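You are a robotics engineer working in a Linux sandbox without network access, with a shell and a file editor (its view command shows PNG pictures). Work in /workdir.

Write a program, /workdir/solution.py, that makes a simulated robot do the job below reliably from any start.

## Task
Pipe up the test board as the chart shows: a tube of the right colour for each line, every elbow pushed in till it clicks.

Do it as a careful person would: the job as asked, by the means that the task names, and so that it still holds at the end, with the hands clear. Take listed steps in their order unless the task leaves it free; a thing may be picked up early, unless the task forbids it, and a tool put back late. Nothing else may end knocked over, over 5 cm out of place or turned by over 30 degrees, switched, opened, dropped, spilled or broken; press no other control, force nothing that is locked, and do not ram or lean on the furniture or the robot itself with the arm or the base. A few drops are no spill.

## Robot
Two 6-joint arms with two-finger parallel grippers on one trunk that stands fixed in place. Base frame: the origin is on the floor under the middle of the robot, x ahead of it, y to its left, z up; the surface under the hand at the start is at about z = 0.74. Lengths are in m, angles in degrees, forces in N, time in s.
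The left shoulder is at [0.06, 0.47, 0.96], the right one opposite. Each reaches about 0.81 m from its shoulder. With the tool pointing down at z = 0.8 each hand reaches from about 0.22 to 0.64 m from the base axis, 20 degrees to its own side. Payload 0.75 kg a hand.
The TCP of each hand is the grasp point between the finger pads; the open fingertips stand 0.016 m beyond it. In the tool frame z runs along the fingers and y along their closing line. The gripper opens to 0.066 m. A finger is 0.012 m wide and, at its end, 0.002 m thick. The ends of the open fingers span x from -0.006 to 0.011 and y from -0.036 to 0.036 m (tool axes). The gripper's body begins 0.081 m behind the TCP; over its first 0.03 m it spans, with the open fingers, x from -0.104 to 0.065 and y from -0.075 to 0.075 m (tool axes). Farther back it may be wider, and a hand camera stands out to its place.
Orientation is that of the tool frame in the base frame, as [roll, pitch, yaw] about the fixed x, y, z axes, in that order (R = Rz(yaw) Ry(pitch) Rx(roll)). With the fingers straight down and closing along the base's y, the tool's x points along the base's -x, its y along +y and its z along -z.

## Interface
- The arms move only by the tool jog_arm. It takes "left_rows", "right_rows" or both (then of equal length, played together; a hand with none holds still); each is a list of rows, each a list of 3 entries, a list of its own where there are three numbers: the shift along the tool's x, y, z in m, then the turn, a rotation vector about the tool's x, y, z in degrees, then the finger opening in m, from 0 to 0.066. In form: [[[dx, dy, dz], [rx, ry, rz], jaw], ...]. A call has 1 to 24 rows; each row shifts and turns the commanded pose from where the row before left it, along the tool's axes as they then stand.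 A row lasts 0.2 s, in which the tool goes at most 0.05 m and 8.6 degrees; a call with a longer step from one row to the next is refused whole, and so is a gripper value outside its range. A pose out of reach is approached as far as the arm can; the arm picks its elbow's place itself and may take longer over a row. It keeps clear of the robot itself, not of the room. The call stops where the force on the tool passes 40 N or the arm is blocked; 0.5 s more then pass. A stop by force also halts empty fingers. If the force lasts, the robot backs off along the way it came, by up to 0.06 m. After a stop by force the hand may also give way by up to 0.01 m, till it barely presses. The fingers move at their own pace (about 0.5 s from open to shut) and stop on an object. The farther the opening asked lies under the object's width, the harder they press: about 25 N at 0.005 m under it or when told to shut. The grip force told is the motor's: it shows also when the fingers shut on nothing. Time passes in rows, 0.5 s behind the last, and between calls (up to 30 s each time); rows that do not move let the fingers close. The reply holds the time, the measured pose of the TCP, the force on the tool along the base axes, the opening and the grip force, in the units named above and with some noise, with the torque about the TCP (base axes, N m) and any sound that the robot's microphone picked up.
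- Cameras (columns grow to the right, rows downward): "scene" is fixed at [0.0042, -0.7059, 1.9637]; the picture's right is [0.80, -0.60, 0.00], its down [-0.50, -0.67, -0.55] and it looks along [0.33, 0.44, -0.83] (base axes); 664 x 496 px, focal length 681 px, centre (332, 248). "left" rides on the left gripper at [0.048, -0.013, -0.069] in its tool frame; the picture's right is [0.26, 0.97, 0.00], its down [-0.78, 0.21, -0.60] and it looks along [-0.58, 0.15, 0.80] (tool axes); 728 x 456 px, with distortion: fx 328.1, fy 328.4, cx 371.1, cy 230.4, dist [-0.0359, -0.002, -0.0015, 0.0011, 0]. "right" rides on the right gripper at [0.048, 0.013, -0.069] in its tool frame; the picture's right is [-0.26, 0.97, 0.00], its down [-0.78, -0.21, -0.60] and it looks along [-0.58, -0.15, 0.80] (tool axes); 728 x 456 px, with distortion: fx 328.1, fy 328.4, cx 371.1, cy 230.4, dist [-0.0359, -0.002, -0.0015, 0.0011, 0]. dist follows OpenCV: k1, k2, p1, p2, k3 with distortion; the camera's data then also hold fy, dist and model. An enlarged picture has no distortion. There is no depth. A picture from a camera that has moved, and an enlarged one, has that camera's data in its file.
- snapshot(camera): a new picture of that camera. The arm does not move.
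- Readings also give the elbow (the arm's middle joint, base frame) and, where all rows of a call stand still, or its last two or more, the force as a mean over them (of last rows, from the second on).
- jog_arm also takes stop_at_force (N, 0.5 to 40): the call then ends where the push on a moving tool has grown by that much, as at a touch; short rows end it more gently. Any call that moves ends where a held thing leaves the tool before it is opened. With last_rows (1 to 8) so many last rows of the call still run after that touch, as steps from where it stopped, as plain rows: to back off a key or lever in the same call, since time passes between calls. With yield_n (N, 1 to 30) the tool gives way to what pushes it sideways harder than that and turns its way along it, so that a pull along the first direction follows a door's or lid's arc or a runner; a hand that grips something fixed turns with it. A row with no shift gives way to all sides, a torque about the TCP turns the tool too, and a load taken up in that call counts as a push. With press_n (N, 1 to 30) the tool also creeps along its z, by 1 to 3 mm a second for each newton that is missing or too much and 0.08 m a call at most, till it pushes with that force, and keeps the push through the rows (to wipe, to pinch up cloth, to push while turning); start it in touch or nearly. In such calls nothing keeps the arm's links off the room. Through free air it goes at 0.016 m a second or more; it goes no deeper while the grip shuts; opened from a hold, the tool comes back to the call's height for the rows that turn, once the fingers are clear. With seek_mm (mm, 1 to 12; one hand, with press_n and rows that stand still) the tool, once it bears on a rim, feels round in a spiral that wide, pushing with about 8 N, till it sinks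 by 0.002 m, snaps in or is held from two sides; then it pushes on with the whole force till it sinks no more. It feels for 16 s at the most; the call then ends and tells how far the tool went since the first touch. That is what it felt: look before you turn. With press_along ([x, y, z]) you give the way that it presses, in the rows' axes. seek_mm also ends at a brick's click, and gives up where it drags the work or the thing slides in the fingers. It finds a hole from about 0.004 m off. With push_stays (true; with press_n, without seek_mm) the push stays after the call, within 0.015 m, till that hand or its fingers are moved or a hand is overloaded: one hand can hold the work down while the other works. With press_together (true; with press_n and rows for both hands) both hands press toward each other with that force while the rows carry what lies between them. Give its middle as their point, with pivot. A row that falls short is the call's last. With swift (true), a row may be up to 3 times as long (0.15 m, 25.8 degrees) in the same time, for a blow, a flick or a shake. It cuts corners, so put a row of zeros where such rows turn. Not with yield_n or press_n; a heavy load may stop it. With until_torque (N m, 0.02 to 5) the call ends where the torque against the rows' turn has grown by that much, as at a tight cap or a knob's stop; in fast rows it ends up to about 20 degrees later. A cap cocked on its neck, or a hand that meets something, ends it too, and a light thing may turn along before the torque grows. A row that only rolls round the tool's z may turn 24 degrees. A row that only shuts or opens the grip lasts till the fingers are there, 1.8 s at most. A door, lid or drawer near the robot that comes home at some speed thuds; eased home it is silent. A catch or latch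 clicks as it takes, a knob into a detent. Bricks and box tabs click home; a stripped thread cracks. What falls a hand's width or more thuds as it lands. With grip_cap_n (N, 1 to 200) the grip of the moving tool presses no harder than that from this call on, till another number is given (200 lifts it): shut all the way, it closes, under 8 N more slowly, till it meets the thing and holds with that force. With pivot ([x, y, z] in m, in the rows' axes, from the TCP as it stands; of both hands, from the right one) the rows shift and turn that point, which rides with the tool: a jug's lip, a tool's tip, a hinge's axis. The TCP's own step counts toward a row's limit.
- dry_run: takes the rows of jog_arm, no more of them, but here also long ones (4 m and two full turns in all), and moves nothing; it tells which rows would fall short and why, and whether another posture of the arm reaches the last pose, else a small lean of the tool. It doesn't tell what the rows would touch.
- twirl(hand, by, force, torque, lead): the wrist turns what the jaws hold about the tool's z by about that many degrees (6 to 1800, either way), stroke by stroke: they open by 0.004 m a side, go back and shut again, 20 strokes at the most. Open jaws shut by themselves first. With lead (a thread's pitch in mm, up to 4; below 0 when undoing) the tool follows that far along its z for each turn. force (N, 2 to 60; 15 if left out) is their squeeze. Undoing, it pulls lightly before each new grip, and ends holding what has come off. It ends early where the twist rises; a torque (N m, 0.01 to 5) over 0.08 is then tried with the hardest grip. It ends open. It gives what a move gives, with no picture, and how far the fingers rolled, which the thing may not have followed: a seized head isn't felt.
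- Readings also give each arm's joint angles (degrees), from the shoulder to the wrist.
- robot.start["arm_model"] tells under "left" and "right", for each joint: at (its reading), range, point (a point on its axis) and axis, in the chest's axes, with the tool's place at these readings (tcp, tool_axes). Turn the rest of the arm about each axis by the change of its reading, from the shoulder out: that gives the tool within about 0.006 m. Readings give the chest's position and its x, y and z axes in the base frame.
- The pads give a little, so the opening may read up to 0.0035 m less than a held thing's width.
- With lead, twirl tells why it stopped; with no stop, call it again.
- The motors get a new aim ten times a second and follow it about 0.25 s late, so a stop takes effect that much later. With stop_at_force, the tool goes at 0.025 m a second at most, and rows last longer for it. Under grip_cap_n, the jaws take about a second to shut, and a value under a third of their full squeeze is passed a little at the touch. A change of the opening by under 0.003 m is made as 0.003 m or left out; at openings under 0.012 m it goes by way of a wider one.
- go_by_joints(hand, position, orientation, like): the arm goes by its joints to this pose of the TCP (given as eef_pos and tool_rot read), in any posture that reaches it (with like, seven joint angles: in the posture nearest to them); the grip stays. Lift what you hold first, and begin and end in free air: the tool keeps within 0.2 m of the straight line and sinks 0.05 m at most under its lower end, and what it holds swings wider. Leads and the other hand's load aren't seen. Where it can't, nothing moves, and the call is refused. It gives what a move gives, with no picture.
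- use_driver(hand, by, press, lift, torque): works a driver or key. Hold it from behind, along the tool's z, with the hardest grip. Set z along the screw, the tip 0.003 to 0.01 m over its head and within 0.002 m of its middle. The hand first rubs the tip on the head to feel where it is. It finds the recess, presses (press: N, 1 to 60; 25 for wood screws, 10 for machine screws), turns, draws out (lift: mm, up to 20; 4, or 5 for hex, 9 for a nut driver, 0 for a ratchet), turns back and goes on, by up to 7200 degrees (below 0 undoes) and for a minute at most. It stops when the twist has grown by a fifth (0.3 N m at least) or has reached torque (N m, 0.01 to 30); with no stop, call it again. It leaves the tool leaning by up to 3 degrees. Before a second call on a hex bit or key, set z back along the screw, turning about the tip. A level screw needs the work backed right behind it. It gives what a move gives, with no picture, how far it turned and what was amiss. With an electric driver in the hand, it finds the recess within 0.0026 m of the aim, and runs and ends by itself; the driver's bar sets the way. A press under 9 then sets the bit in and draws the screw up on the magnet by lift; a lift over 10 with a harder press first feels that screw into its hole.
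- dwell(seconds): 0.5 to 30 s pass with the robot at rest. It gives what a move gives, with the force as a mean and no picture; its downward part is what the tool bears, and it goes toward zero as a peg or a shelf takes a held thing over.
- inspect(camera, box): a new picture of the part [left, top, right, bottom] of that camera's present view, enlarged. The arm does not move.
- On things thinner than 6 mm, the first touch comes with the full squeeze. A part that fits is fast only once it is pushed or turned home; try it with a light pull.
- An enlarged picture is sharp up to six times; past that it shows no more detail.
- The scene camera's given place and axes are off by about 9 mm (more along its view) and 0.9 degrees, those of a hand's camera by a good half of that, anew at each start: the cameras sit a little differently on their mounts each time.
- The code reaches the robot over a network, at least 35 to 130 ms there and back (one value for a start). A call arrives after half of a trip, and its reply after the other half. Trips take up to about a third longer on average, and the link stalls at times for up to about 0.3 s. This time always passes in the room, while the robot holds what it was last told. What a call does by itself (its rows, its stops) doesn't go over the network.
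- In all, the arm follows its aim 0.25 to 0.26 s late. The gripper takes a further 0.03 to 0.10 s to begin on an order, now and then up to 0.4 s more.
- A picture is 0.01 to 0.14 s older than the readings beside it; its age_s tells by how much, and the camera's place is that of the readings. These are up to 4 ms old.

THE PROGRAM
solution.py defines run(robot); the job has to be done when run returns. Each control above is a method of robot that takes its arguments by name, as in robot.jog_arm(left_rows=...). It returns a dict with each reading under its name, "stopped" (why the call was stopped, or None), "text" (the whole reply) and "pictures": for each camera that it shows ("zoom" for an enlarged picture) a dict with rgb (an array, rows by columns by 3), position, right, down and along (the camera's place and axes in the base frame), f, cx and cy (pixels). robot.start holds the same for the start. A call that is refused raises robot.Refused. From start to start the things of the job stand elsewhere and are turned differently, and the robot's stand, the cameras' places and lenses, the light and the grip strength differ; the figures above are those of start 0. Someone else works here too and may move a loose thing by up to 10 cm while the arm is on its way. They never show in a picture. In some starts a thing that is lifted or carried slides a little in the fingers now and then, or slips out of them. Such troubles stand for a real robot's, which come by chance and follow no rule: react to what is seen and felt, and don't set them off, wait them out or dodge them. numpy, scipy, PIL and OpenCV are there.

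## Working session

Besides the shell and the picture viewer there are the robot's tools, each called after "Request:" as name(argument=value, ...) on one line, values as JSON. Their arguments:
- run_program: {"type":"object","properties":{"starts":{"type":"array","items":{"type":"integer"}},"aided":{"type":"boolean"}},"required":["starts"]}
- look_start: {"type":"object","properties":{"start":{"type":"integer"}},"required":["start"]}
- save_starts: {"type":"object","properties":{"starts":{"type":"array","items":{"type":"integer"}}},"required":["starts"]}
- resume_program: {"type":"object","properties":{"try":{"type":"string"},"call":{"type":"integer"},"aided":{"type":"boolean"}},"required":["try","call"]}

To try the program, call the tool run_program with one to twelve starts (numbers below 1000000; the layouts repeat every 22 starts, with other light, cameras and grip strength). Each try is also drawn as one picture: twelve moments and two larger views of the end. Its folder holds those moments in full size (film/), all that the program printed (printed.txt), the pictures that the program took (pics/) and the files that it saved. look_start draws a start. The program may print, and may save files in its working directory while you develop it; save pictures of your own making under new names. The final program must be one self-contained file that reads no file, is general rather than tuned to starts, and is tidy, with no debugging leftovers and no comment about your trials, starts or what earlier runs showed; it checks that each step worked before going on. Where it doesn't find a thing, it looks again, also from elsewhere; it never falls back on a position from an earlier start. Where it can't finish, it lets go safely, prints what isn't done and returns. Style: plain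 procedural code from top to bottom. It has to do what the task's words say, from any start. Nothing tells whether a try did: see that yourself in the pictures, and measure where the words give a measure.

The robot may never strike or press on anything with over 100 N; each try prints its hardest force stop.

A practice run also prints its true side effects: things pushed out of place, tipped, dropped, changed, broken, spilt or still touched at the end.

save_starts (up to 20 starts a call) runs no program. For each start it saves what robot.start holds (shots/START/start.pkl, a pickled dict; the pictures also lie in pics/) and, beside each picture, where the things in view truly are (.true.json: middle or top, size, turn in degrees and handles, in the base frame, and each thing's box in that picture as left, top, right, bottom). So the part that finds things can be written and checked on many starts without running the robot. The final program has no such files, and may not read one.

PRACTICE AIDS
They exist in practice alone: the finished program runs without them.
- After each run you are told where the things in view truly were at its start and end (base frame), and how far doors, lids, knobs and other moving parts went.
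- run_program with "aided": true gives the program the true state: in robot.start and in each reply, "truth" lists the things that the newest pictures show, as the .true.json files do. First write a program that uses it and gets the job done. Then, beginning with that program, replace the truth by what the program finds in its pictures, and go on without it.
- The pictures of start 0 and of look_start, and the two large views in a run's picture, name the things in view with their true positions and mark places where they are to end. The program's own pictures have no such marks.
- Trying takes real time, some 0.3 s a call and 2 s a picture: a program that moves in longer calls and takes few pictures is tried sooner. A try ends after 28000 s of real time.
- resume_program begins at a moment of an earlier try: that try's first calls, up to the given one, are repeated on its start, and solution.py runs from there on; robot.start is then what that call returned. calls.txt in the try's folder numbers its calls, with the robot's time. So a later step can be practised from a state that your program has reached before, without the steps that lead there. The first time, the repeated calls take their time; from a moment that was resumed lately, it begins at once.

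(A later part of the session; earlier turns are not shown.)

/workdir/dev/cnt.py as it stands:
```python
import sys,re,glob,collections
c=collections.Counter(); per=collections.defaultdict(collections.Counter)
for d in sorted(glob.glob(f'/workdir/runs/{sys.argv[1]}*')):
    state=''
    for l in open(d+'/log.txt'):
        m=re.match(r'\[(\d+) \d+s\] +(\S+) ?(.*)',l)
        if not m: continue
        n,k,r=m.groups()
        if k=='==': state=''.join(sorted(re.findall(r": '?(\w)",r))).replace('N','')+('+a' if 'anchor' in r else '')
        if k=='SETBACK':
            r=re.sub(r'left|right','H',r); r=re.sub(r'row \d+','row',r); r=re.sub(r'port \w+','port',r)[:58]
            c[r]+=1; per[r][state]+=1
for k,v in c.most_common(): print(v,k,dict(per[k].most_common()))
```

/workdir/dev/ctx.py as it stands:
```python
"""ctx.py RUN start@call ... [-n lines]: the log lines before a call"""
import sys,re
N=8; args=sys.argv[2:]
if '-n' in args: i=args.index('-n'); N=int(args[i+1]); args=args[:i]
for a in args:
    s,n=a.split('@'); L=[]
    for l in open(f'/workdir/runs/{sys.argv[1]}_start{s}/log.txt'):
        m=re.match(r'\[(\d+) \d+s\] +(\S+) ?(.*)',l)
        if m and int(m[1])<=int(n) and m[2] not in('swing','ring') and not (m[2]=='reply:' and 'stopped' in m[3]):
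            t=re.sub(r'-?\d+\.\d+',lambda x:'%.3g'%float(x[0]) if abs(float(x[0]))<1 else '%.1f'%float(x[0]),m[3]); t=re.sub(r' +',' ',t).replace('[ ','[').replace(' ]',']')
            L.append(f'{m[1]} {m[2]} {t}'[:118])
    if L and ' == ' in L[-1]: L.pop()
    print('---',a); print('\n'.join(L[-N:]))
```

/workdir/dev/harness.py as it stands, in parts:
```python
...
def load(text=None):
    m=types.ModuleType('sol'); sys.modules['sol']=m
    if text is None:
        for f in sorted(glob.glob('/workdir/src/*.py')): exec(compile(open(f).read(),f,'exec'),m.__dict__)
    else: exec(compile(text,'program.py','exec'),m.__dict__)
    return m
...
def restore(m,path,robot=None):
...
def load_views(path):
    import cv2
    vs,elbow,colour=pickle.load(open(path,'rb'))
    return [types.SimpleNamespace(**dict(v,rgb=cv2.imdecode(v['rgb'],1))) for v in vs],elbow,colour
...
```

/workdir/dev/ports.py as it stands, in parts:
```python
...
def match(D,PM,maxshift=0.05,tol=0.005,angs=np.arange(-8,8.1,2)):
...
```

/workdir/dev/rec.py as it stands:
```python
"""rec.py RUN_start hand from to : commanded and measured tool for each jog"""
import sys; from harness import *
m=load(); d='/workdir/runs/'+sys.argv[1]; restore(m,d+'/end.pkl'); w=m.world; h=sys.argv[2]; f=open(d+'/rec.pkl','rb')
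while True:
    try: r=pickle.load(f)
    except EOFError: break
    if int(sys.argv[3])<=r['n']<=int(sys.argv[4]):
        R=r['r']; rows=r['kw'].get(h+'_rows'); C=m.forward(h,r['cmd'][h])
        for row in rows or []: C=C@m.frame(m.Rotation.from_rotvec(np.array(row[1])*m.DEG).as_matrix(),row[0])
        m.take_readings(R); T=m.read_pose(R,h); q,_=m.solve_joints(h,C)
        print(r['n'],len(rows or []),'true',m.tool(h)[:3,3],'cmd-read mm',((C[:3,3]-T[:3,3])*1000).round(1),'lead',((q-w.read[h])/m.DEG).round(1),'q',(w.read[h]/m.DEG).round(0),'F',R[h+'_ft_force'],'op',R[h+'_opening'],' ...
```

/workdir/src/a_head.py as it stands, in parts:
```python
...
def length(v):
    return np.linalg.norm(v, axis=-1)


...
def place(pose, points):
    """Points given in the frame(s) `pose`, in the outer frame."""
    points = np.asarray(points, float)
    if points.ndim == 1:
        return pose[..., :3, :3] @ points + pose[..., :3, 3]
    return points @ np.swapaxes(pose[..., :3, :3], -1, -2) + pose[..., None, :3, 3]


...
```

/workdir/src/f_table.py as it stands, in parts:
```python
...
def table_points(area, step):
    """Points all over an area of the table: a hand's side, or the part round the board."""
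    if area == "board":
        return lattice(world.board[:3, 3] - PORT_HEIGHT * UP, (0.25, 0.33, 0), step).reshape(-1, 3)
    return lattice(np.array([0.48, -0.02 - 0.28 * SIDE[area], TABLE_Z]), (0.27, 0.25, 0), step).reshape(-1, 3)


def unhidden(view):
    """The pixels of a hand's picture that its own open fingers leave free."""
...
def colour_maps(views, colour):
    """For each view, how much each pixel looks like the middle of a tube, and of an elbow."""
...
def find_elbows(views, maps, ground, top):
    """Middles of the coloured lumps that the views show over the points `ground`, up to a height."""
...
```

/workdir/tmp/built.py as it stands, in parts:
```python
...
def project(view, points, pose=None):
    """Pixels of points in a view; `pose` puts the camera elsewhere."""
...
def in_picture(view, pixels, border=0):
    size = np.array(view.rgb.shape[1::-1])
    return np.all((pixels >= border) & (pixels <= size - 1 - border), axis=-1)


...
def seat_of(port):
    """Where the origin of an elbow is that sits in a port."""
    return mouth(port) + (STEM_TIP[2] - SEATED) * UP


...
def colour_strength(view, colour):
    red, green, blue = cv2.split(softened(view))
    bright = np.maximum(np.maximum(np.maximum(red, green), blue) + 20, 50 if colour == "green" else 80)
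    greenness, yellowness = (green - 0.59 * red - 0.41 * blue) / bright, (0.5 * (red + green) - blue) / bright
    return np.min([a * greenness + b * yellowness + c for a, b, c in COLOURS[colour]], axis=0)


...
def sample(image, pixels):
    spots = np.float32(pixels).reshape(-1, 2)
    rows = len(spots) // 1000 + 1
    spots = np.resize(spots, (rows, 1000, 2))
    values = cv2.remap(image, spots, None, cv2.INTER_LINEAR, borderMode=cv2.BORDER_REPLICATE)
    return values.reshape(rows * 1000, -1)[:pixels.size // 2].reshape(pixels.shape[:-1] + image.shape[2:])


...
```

```bash
cd /workdir && cat src/f_table.py; cat dev/boards.py; grep -E 'tubes|next|SETBACK' runs/038_start53/log.txt | awk -F'[][ ]' '$2>1300' | cut -c1-170
```

```text
# ---------------------------------------------------------------- finding the tubes on the table

def table_points(area, step):
    """Points all over an area of the table: a hand's side, or the part round the board."""
    if area == "board":
        return lattice(world.board[:3, 3] - PORT_HEIGHT * UP, (0.25, 0.33, 0), step).reshape(-1, 3)
    return lattice(np.array([0.48, -0.02 - 0.28 * SIDE[area], TABLE_Z]), (0.27, 0.25, 0), step).reshape(-1, 3)


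def unhidden(view):
    """The pixels of a hand's picture that its own open fingers leave free."""
    mask = np.ones(view.rgb.shape[:2], np.uint8)
    balls = hand_balls(view.hand, JAW_OPEN)[:FINGER_BALLS]
    middles = place(view.pose @ inverse(world.mount[view.hand]), balls[:, :3])
    for pixel, radius in zip(project(view, middles), (balls[:, 3] + 0.003) / pixel_size(view, middles)):
        cv2.circle(mask, pixel.astype(int).tolist(), int(radius), 0, -1)
    return mask


def look_over(hand, points, count, distance=0.34, facing=UP):
    """Pictures that between them show each point of a surface from several directions."""
    draw, lens = world.dice.uniform, world.lens[hand]
    aims = points[world.dice.integers(len(points), size=2000)]
    poses = aim_camera(hand, aims, distance * draw(0.9, 1.15, 2000), draw(0, 55 + 50 * (1 - facing[2]), 2000) * DEG,
                       outward(hand, points.mean(axis=0)) + draw(-90, 90, 2000) * DEG, draw(-np.pi, np.pi, 2000), 0.4)
    q, margin = solve_joints(hand, poses)
    q = q[(margin > 8 * DEG) & (poses[:, 2, 3] > 0.92)][:500]
    q = q[gaps_at({hand: q}) > 0.03]
    cameras = camera_at(hand, q)
    pixels, sights = project(lens, points, cameras), points - cameras[:, None, :3, 3]
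    worth = (in_picture(lens, pixels, 8) * sample(unhidden(lens), pixels)
             * np.clip(2 + 5 * (-unit(sights) @ facing - 0.9), 0, 1) * np.clip(3.5 - 2 * length(sights) / distance, 0, 1))
    seen, novelty, chosen = np.zeros(len(points)), np.ones(worth.shape), []
    for _ in range(count):
        n = np.argmax((worth * novelty) @ 0.55 ** seen)
        seen += worth[n] * novelty[n]
        novelty = np.minimum(novelty, 1 - worth[n] * np.maximum(0, 1 - angle_between(sights, sights[n]) / (25 * DEG)))
        chosen.append(q[n])
    views = []
    set_jaw(hand, JAW_OPEN)
    while chosen:
        if go({hand: chosen.pop(int(np.argmin(length(np.array(chosen) - joints(hand)))))}):
            views.append(snapshot(hand))
    return views


def evidence(views, maps, points, prior=0.7):
    """The mean, over the views that show each point, of what their maps hold there."""
    total, count = 0, 0
    for view, image in zip(views, maps):
        pixels = project(view, points)
        values = sample(image, pixels) * in_picture(view, pixels)[..., None]
        total, count = total + values[..., 1:], count + values[..., :1]
    return total / (count + prior), count[..., 0]


def stack_maps(view, layers):
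    """Maps for `evidence`: where the picture counts, and the layers there."""
    return np.float32(np.dstack([np.ones(view.rgb.shape[:2])] + layers) * unhidden(view)[..., None])


def colour_maps(views, colour):
    """For each view, how much each pixel looks like the middle of a tube, and of an elbow."""
    maps = []
    for view in views:
        pixels = np.dstack(np.meshgrid(*[np.linspace(0, size - 1, 16) for size in view.rgb.shape[1::-1]]))
        sights = rays(view, pixels)
        scale = (view.pose[2, 3] - TABLE_Z) / np.maximum(-sights[:, 2], 0.3) * (sights @ view.pose[:3, 2]) / view.focal[0]
        strength = colour_strength(view, colour)
        strength -= np.maximum(cv2.morphologyEx(strength, cv2.MORPH_OPEN, np.ones((41, 41))), -0.1)
        scale = cv2.resize(scale.reshape(16, 16), view.rgb.shape[1::-1])
        thin, thick = (depth_in(stands_out(strength, least)) * scale for least in (0.3, 0.55 if colour == "blue" else 0.3))
        maps.append(stack_maps(view, [cv2.GaussianBlur(np.clip((thin + 0.003) / 0.005, 0, 1), (0, 0), 0.7),
                                      np.clip((thick - 0.0028) / 0.003, 0, 1) * (thick < 0.012)]))
        if colour == "blue":
            valve = cv2.convexHull(np.int32(project(view, place(world.board, BLUE_VALVE)).clip(-9999, 9999)))
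            cv2.fillConvexPoly(maps[-1], valve, (0.3, 0.27, 0))
    return maps


def find_elbows(views, maps, ground, top):
    """Middles of the coloured lumps that the views show over the points `ground`, up to a height."""
    ground = ground[room_distance(ground + (top - 0.015) * UP) > 0.003]
    near = np.any([evidence(views, maps, ground + z * UP)[0][..., 1] > 0.15 for z in np.arange(0.008, top, 0.012)], axis=0)
    points = (ground[near][:, None] + lattice((top / 2 + 0.002) * UP, (0.001, 0.001, top / 2 - 0.002), 0.002).reshape(-1, 3)).reshape(-1, 3)
    elbows, maps = [], [image.copy() for image in maps]
    while len(points):
        score = evidence(views, maps, points)[0][:, 1]
        if score.max() < 0.3:
            break
        gaps = length(points - points[score.argmax()])
        elbows.append(np.average(points, axis=0, weights=(gaps < 0.01) * np.maximum(score - 0.6 * score.max(), 0)))
        for view, image in zip(views, maps):
            cv2.circle(image, project(view, elbows[-1]).astype(int).tolist(),
                       int(0.016 / max(pixel_size(view, elbows[-1]), 1e-4)), (0.5, 0, 0), -1)
        points = points[score > 0.25]
    return np.array(elbows).reshape(-1, 3)


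STEP, STUB = 0.005, 0.02


def first_in_cell(states, size):
    """Which of the states are the first in their cell of a grid."""
    return np.sort(np.unique(np.floor(states / size) @ 331.0 ** np.arange(states.shape[1]), return_index=True)[1])


def trace(views, maps, start, ends):
    """For each of `ends`, the best line of the tube's colour to it from `start`, with its score."""
    heads = unit(lattice(0, (4, 4, 4), 1).reshape(-1, 3) + 0.01)
    lines, scores = (start + STUB * heads)[:, None], np.zeros(len(heads))
    bends = np.array([[0, 0]] + [[bend * np.cos(a), bend * np.sin(a)] for bend, count in ((0.16, 6), (0.4, 8), (0.8, 8), (1.5, 8))
                                 for a in np.arange(count) * 2 * np.pi / count])
    best = [(-np.inf, None)] * len(ends)
    for count in range(1, 50):
        aside = unit(np.cross(heads, UP + 0.001))
        onward = unit(heads[:, None] + bends @ np.stack([aside, np.cross(aside, heads)], axis=1))
        points = lines[:, -1:] + STEP * onward
        again = (length(points[:, :, None] - lines[:, None, :-3]) < 0.004).any(axis=2)
        total = (scores[:, None] + evidence(views, maps, points)[0] @ [1, -0.5] - 0.7 - 0.3 * length(bends) ** 1.3 - 0.7 * again
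                 - 300 * np.maximum(0, TABLE_Z - points[..., 2])).ravel()
        order, states = np.argsort(-total), np.concatenate([points, 0.005 * onward], axis=2).reshape(-1, 6)
        order = order[first_in_cell(states[order], 0.0028)]
        leaders = first_in_cell(states[order], 0.008)[:90]
        order = order[np.union1d(leaders, np.arange(min(50, len(order))))]
        lines = np.concatenate([lines[order // len(bends)], points.reshape(-1, 1, 3)[order]], axis=1)
        heads, scores = onward.reshape(-1, 3)[order], total[order]
        for n, end in enumerate(ends):
            arrived = (scores - 300 * np.maximum(0, length(lines[:, -1] + STUB * heads - end) - 0.007)
                       - 120 * np.abs(STUB + count * STEP + length(lines[:, -1] - end) - TUBE_LENGTH))
            if arrived.max() > best[n][0]:
                best[n] = arrived.max(), np.vstack([start, lines[arrived.argmax()], end])
    return best


def find_tubes(views, ground, top):
    """The tubes that the views show: colour, middle line from elbow to elbow, and the ports they sit in."""
    tubes = []
    for colour in COLOURS:
        maps = colour_maps(views, colour)
        lines = [set(line.ports) for line in world.lines if line.colour == colour]
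        ends = [(elbow, set()) for elbow in find_elbows(views, maps, ground, top)]
        for port in sorted(world.filled & set().union(*lines)):
            ends = [end for end in ends if end[1] or length(end[0] - seat_of(port)) > 0.018]
            if length(ground - seat_of(port)).min() < top:
                ends.append((seat_of(port) - BULK[2] * UP, {port}))
        found, points = [], np.array([point for point, _ in ends])
        for a, (start, first) in enumerate(ends):
            for b, (score, line) in enumerate(trace(views, maps, start, points)):
                ports = first | ends[b][1]
                fits = not ports or any(ports == line_ports & world.filled for line_ports in lines)
                if a != b and fits and score > -14 - 6 * len(ports) and (len(ports) == 2 or not first):
                    found.append((score + (0, 6, 100)[len(ports)], a, b, Record(colour=colour, line=line, score=score, ports=ports)))
        used, taken = set(), np.zeros((1, 3))
        for _, a, b, tube in sorted(found, key=lambda entry: -entry[0]):
            if not used & {a, b} and np.mean(length(tube.line[:, None] - taken).min(axis=1) < 0.005) < 0.4:
                used, taken = used | {a, b}, np.vstack([taken, tube.line])
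                tubes.append(tube)
    return tubes
import sys; from harness import *; import cv2
m=load(); ims=[]
for a in sys.argv[1:]:
    s,n=a.split('@'); f=[f for f in sorted(glob.glob(f'/workdir/runs/037_start{s}/v*_tubes.pkl')) if int(f.split('/v')[-1][:4])<=int(n)][-1]
    cp=[c for c in sorted(glob.glob(f'/workdir/runs/037_start{s}/cp*.pkl')) if int(c[-8:-4])<=int(n)][-1]
    restore(m,cp); vs,filled,_=load_views(f); W=m.world; W.filled=filled
    tubes=m.find_tubes(vs,m.table_points('board',0.004),0.064)
    plane=m.shifted(W.board,-0.02*m.UP); xs=np.arange(-0.27,0.27,0.0007); ys=np.arange(0.19,-0.19,-0.0007)
    best=max(vs,key=lambda v:m.in_picture(v,m.project(v,m.place(plane,m.lattice(0,(0.2,0.15,0),0.02).reshape(-1,3)))).mean()-0.5*v.pose[2,2])
    im=m.flatten(best,plane,xs,ys).copy()
    for t in tubes:
        e=best.pose[:3,3]; p=t.line; q=e+(p-e)*((plane[2,3]-e[2])/(p[:,2]-e[2]))[:,None]; q=m.place(m.inverse(plane),q)
        px=np.int32(np.column_stack([(q[:,0]+0.27)/0.0007,(0.19-q[:,1])/0.0007]))
        if len(t.ports)<2:
            cv2.polylines(im,[px],False,(255,0,255),1); cv2.putText(im,f'{t.colour[0]}{t.score:.0f}{"*"*len(t.ports)}',px[0].tolist(),0,0.6,(255,255,255),2)
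    cv2.putText(im,a,(5,25),0,0.8,(255,0,255),2); ims.append(im)
while len(ims)%2: ims.append(ims[0]*0)
cv2.imwrite('/workdir/tmp/a.png',np.vstack([np.hstack(ims[i:i+2]) for i in range(0,len(ims),2)])[...,::-1])
[1360 2472s] tubes board red:2** yellow:-2** yellow:-0 green:4** blue:-0 blue:-6
[1383 2529s] tubes left yellow:-1 blue:-3
[1400 2563s] tubes right blue:5
[1400 2563s] next right namespace(colour='blue', put_down=0, ports=['IN', '1'], inserter='left') 1.1353 0
[1568 2873s] tubes board red:0** yellow:-3** yellow:4 green:3** blue:-6** blue:-3
[1585 2916s] tubes left yellow:4 blue:2
[1585 2916s] next left namespace(colour='yellow', put_down=0, ports=['AUX', 'C'], inserter='right') 1.2395 0
[1765 3233s] tubes board red:1** yellow:-1** yellow:-2** green:3** blue:4** blue:0
[1783 3278s] tubes left blue:5
[1783 3278s] next left namespace(colour='blue', put_down=0, ports=['3', 'G'], inserter='right') 0.6098 0
[1924 3538s] tubes board red:-1** yellow:-4** yellow:-4** yellow:-8 green:-2** blue:-1** blue:-10**
[1924 3538s] SETBACK no tube was found for a line
[1957 3617s] tubes board red:1** yellow:0** yellow:-1** green:1** blue:1** blue:-7**
[1980 3670s] tubes left
[2003 3716s] tubes right
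[2003 3716s] SETBACK no tube was found for a line
[2037 3784s] tubes board red:1** yellow:-1** yellow:-2** green:2** blue:-0** blue:-8**
[2061 3846s] tubes left
[2084 3886s] tubes right
[2084 3886s] SETBACK no tube was found for a line
[2118 3956s] tubes board red:1** yellow:-1** yellow:-3** green:1** blue:0** blue:-6**
[2142 4015s] tubes left
[2165 4056s] tubes right
[2165 4056s] SETBACK no tube was found for a line
[2200 4130s] tubes board red:-0** yellow:-1** yellow:-3** green:2** blue:0** blue:-9**
[2224 4191s] tubes left
[2247 4237s] tubes right
[2247 4237s] SETBACK no tube was found for a line
[2282 4311s] tubes board red:1** yellow:-2** yellow:-3** green:0** blue:-1** blue:-9**
[2306 4370s] tubes left
[2329 4415s] tubes right
[2329 4415s] SETBACK no tube was found for a line
```

```bash
cd /workdir && cat > tmp/t.py <<'E'
from harness import *; import cv2
m=load(); restore(m,'/workdir/runs/038_start53/end.pkl'); w=m.world; print(set(m.PORTS)-w.filled)
ims=[]
for n in (922,1360,1957):
    vs,filled,_=load_views(f'/workdir/runs/038_start53/v{n:04d}_tubes.pkl'); w.filled=filled
    print(n,sorted(filled),'lumps',m.find_elbows(vs,m.colour_maps(vs,'blue'),m.table_points('board',0.004),0.064).round(3).tolist())
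    vs=sorted(vs,key=lambda v:-m.in_picture(v,m.project(v,m.place(w.board,m.PORT_POINTS)),20).sum()*10+m.length(v.pose[:3,3]-w.board[:3,3])*10)[:2]
    for v in vs:
        c=m.project(v,w.board[:3,3]); im=cv2.warpAffine(v.rgb,np.array([[1.6,0,290-1.6*c[0]],[0,1.6,230-1.6*c[1]]]),(580,460),flags=cv2.INTER_CUBIC); ims.append(im)
cv2.imwrite('tmp/a.png',np.vstack([np.hstack(ims[0::2]),np.hstack(ims[1::2])])[...,::-1])
print({p:m.seat_of(p).round(3).tolist() for p in ('2','P','B','A')})
E
dev/py tmp/t.py
```

```text
{'P'}
922 ['2', 'A', 'B', 'DOWN', 'OUT', 'UP', 'X'] lumps [[0.49, 0.187, 0.747], [0.449, 0.07, 0.787], [0.487, -0.304, 0.747], [0.388, 0.162, 0.747], [0.367, -0.336, 0.747], [0.457, -0.088, 0.789]]
1360 ['2', 'A', 'B', 'DOWN', 'OUT', 'UP', 'X'] lumps [[0.49, 0.186, 0.746], [0.388, 0.161, 0.747], [0.366, -0.336, 0.747], [0.448, 0.069, 0.787], [0.487, -0.305, 0.748], [0.438, 0.032, 0.798]]
1957 ['1', '2', '3', 'A', 'AUX', 'B', 'C', 'DOWN', 'G', 'IN', 'OUT', 'UP', 'X'] lumps [[0.382, 0.012, 0.788], [0.392, 0.075, 0.788], [0.507, 0.069, 0.787], [0.528, 0.012, 0.788], [0.448, 0.07, 0.788], [0.446, 0.105, 0.777]]
{'2': [0.448, 0.073, 0.789], 'P': [0.456, -0.086, 0.789], 'B': [0.456, -0.053, 0.789], 'A': [0.457, -0.02, 0.789]}
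```

View /workdir/tmp/a.png

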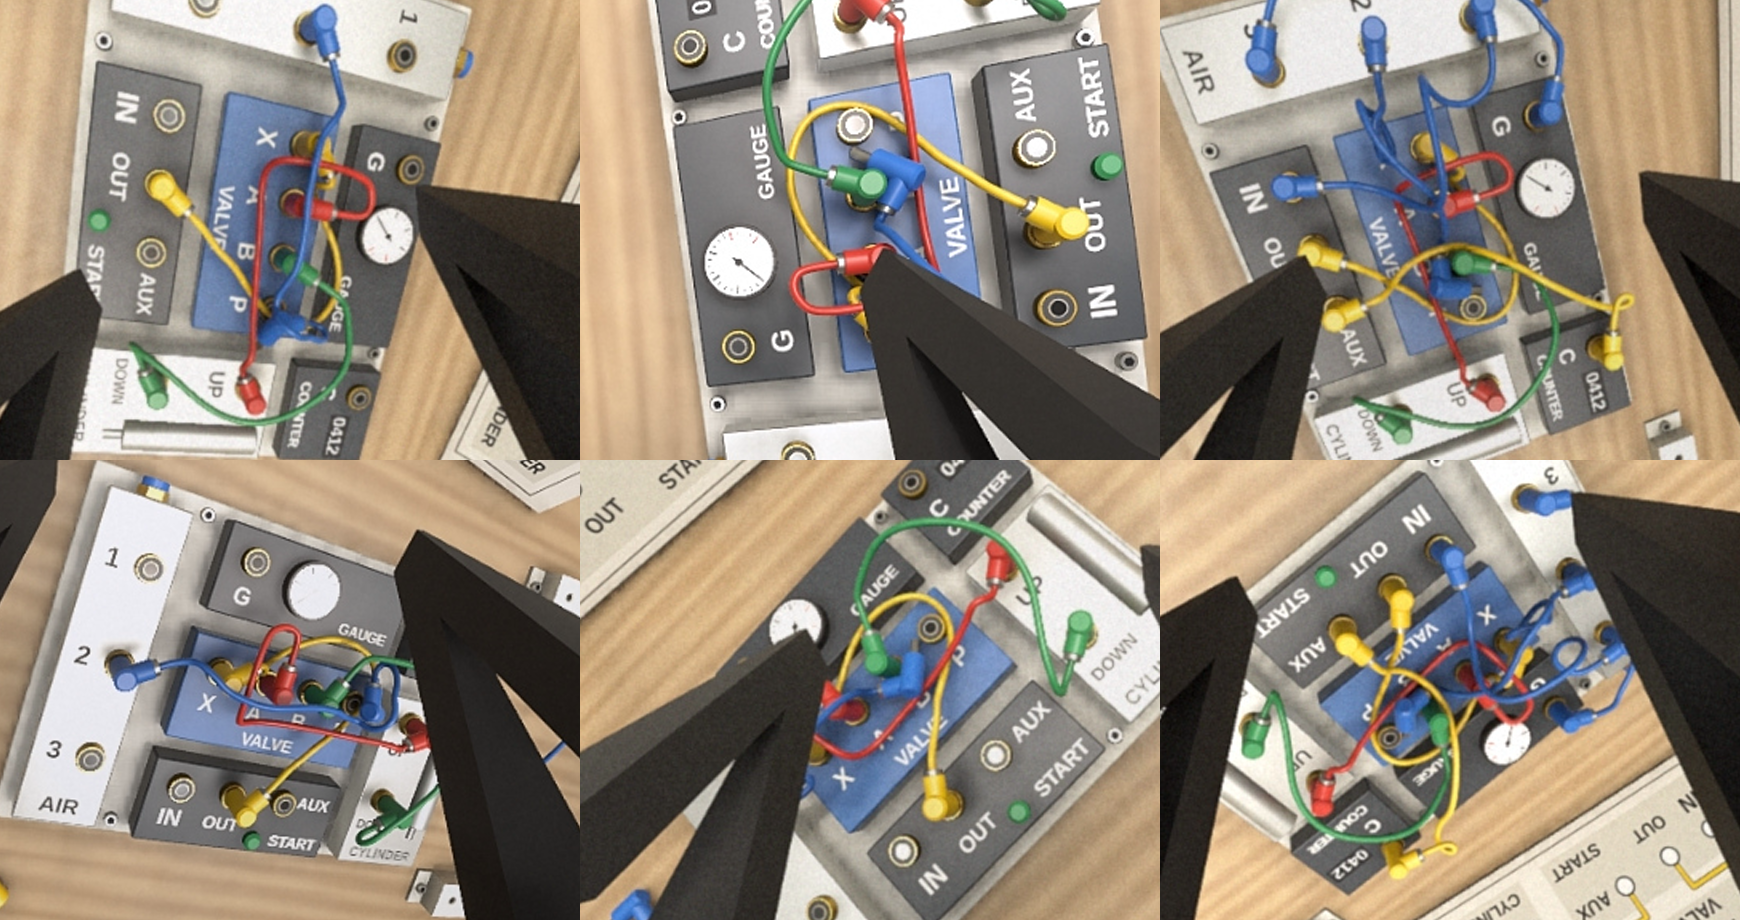

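```bash
cd /workdir && for r in 030 031 032 033 034 035 036 037 038; do echo "$r: $(ls -d runs/${r}_* | wc -l) tries, $(cat runs/${r}_*/log.txt | grep -c '\] next') tubes: $(python3 dev/cnt.py $r | grep -E 'held thing|slipped' | cut -c1-22,55-150 | tr '\n' ';')"; done; python3 - <<'E'
import re,glob
for d in sorted(glob.glob('/workdir/runs/03[0-8]_*')):
    state=''; fault=-99
    for l in open(d+'/log.txt'):
        m=re.match(r'\[(\d+) \d+s\] +(\S+) ?(.*)',l)
        if not m: continue
        n,k,r=m.groups()
        if k=='FAULT': fault=int(n)
        if k=='==': state=''.join(sorted(re.findall(r": '?(\w)",r))).replace('N','')+('+a' if 'anchor' in r else '')
        if k=='SETBACK' and 'slipped' in r and len(state.replace('+a',''))<2 and int(n)-fault>12: print(d[-12:].split('/')[-1],n,state,end=' | ')
E
```

```text
030: 6 tries, 15 tubes: 1 the tube slipped out;
031: 1 tries, 0 tubes: 
032: 1 tries, 0 tubes: 
033: 1 tries, 0 tubes: 
034: 10 tries, 38 tubes: 2 the tube slipped out;1 stopped in row (H hathe co {'s': 1};
035: 12 tries, 190 tubes: 32 the tube slipped ou: 12, 'b': 3, 's': 3, 's+a': 1};16 stopped in row (H h the co {'bs': 6, 'b+a': 4, '+a': 2, 'b': 1, '': 1, 's': 1, 's+a': 1};
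036: 4 tries, 6 tubes: 
037: 12 tries, 121 tubes: 12 the tube slipped ou 4, 's': 2, 'b': 2};2 stopped in row (H hathe co {'bs': 1, 's': 1};
038: 12 tries, 92 tubes: 6 the tube slipped out1};5 stopped in row (H hathe co {'bs': 5};
034_start6 850 s | 035_start11 502 b+a | 035_start11 5046 b | 035_start111 337 b+a | 035_start14 2881 s | 035_start14 3796 b+a | 035_start19 1064 b+a | 035_start19 2542 b+a | 035_start27 1132 s+a | 035_start35 1104 b+a | 035_start35 3106 s | 037_start25 752 b+a | 037_start26 804 b | 037_start40 461 s | 038_start53 889 b+a | 
```

```bash
cd /workdir && sed -i 's/^        for row in rows or \[\]: C=.*$//' dev/rec.py && python3 dev/ctx.py 038 55@936 -n 9 | cut -c1-220; dev/py dev/rec.py 038_start55 left 926 937 | cut -c1-200; cat runs/038_*/log.txt | grep -E '\] ring' | python3 -c "
import sys,re,numpy as np
v=[]
for l in sys.stdin:
    x=[float(a) for a in re.findall(r'-?\d+\.\d*',l.split('ring')[1])]
    if x: v.append(np.hypot(*x[:2]))
print(len(v),np.percentile(v,[50,90,99]))"
```

```text
--- 55@936
904 press [0.0669 -0.155 -2.8] [-0. -0. -8.] tip [-0.0179 -0.133 -7.6] [-2.0, -1.6, 8.3]
905 reply: {'heard': 'snap'}
905 press [-0.0179 -0.133 -7.6] [-0. -0. -12.] tip [-0.251 -0.41 -12.3] [8.0, 3.9, 11.1]
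908 == step {'left': None, 'right': None} 10
925 tubes left red:5 blue:5
925 next left namespace(colour='red', put_down=0, ports=['A', 'UP'], inserter='right') 1.4 1
931 offset 0.0005 0.0018
933 down [-0.0001 0.0012 -0.0002] True 1.4
936 SETBACK stopped in row 1 (left hand): the force on the tool passed its limit at 40 N (the readings are from after 
926 0 true [0.5279 0.3    0.9696] cmd-read mm [ 2.2 -1.3  7.7] lead [ 0.  -0.3 -0.9  0.   0.3  0. ] q [  20.   26.   70.    3.   80. -160.] F [-14.7, 5.6, -3.0] op 0.0659 
927 2 true [0.5279 0.3001 0.9688] cmd-read mm [ 2.2 -1.4  8.5] lead [ 0.1 -0.5 -0.8 -0.   0.2  0. ] q [  20.   26.   70.    3.   80. -160.] F [-4.5, 1.9, 0.0] op 0.0218 
928 24 true [0.5009 0.2695 0.8442] cmd-read mm [ 0.  -1.   2.8] lead [ 0.1 -0.5  0.2  0.  -0.2  0.1] q [25. 33. 84.  0. 63. 11.] F [3.6, -0.8, 4.4] op 0.0218 
929 6 true [0.4941 0.2632 0.8153] cmd-read mm [ 0.4 -1.9  2.5] lead [ 0.2 -0.4  0.2 -0.  -0.4  0.3] q [26. 35. 86. -0. 59. 51.] F [1.7, 0.2, 3.1] op 0.0218 
930 3 true [0.494  0.2622 0.7817] cmd-read mm [-0.  -1.5  1.8] lead [ 0.1 -0.5  0.5  0.2 -0.7  0.2] q [26. 39. 86. -0. 54. 51.] F [3.0, -1.0, 3.6] op 0.0218 
932 1 true [0.4936 0.2621 0.7701] cmd-read mm [1.4 0.9 2.5] lead [-0.2 -0.4  0.2  0.2 -0.3 -0.2] q [26. 40. 87.  0. 52. 51.] F [3.3, -2.3, 4.5] op 0.0218 
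933 4 true [0.4939 0.2641 0.7561] cmd-read mm [ 6.9 -2.2  2.9] lead [-0.1  0.  -0.8 -0.2 -0.6  0.1] q [26. 42. 87.  0. 51. 51.] F [-11.6, 5.2, 13.0] op 0.0227 
934 2 true [0.4942 0.2645 0.7563] cmd-read mm [ 6.7 -2.6  2.7] lead [ 0.   0.1 -0.8 -0.4 -0.7  0.3] q [26. 42. 87.  0. 51. 50.] F [0.5, -0.5, -0.8] op 0.0163 STOP
937 4 true [0.4937 0.2648 0.7937] cmd-read mm [ 7.3 -3.7 19.1] lead [-0.  -2.  -0.5  0.1  0.1 -0.1] q [26. 38. 86.  0. 56. 50.] F [6.2, -4.0, -6.8] op 0.0026 
311 [0.65900064 1.52296691 2.7343508 ]
```

```bash
cd /workdir && cat > tmp/t.py <<'E'
from harness import *; import cv2
m=load(); ims=[]
fs=['038_start53/v1360','038_start53/v1957']+[f[14:-10] for f in sorted(glob.glob('/workdir/runs/037*/v*_tubes.pkl'))[::5]][:6]
for f in fs:
    restore(m,'/workdir/runs/'+f.split('/')[0]+'/end.pkl'); w=m.world
    vs,filled,_=load_views(f'/workdir/runs/{f}_tubes.pkl')
    valve=m.place(w.board,m.BLUE_VALVE)
    v=max(vs,key=lambda v:(m.in_picture(v,m.project(v,valve))*m.sample(m.unhidden(v),m.project(v,valve))).sum()-m.length(v.pose[:3,3]-w.board[:3,3]))
    c=m.project(v,valve.mean(0)); A=np.array([[1.3,0,145-1.3*c[0]],[0,1.3,145-1.3*c[1]]])
    s=m.colour_strength(v,'blue'); hull=np.zeros(s.shape,np.uint8); cv2.fillConvexPoly(hull,cv2.convexHull(np.int32(m.project(v,valve))),1)
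    print(f,np.percentile(s[hull>0],[25,50,75,90,98]).round(2))
    g=cv2.applyColorMap(np.uint8(np.clip(s/1.6,0,1)*255),cv2.COLORMAP_JET)[...,::-1]
    ims.append(np.hstack([cv2.warpAffine(x,A,(290,290)) for x in (v.rgb,g)]))
while len(ims)%3: ims.append(ims[0]*0)
cv2.imwrite('tmp/a.png',np.vstack([np.hstack(ims[i:i+3]) for i in range(0,len(ims),3)])[...,::-1])
E
dev/py tmp/t.py
```

```text
038_start53/v1360 [-0.13  0.62  0.74  0.95  1.29]
038_start53/v1957 [-0.23  0.52  0.69  1.03  1.22]
037_start114/v0291 [-0.13  0.47  0.54  0.6   0.65]
037_start114/v1132 [-0.2   0.47  0.56  0.59  0.63]
037_start115/v1033 [-0.03  0.69  0.8   0.87  1.11]
037_start25/v0785 [-0.17  0.54  0.62  0.64  1.01]
037_start25/v1395 [-0.21  0.59  0.68  0.73  1.08]
037_start26/v1142 [-0.14  0.64  0.75  0.8   1.13]
```

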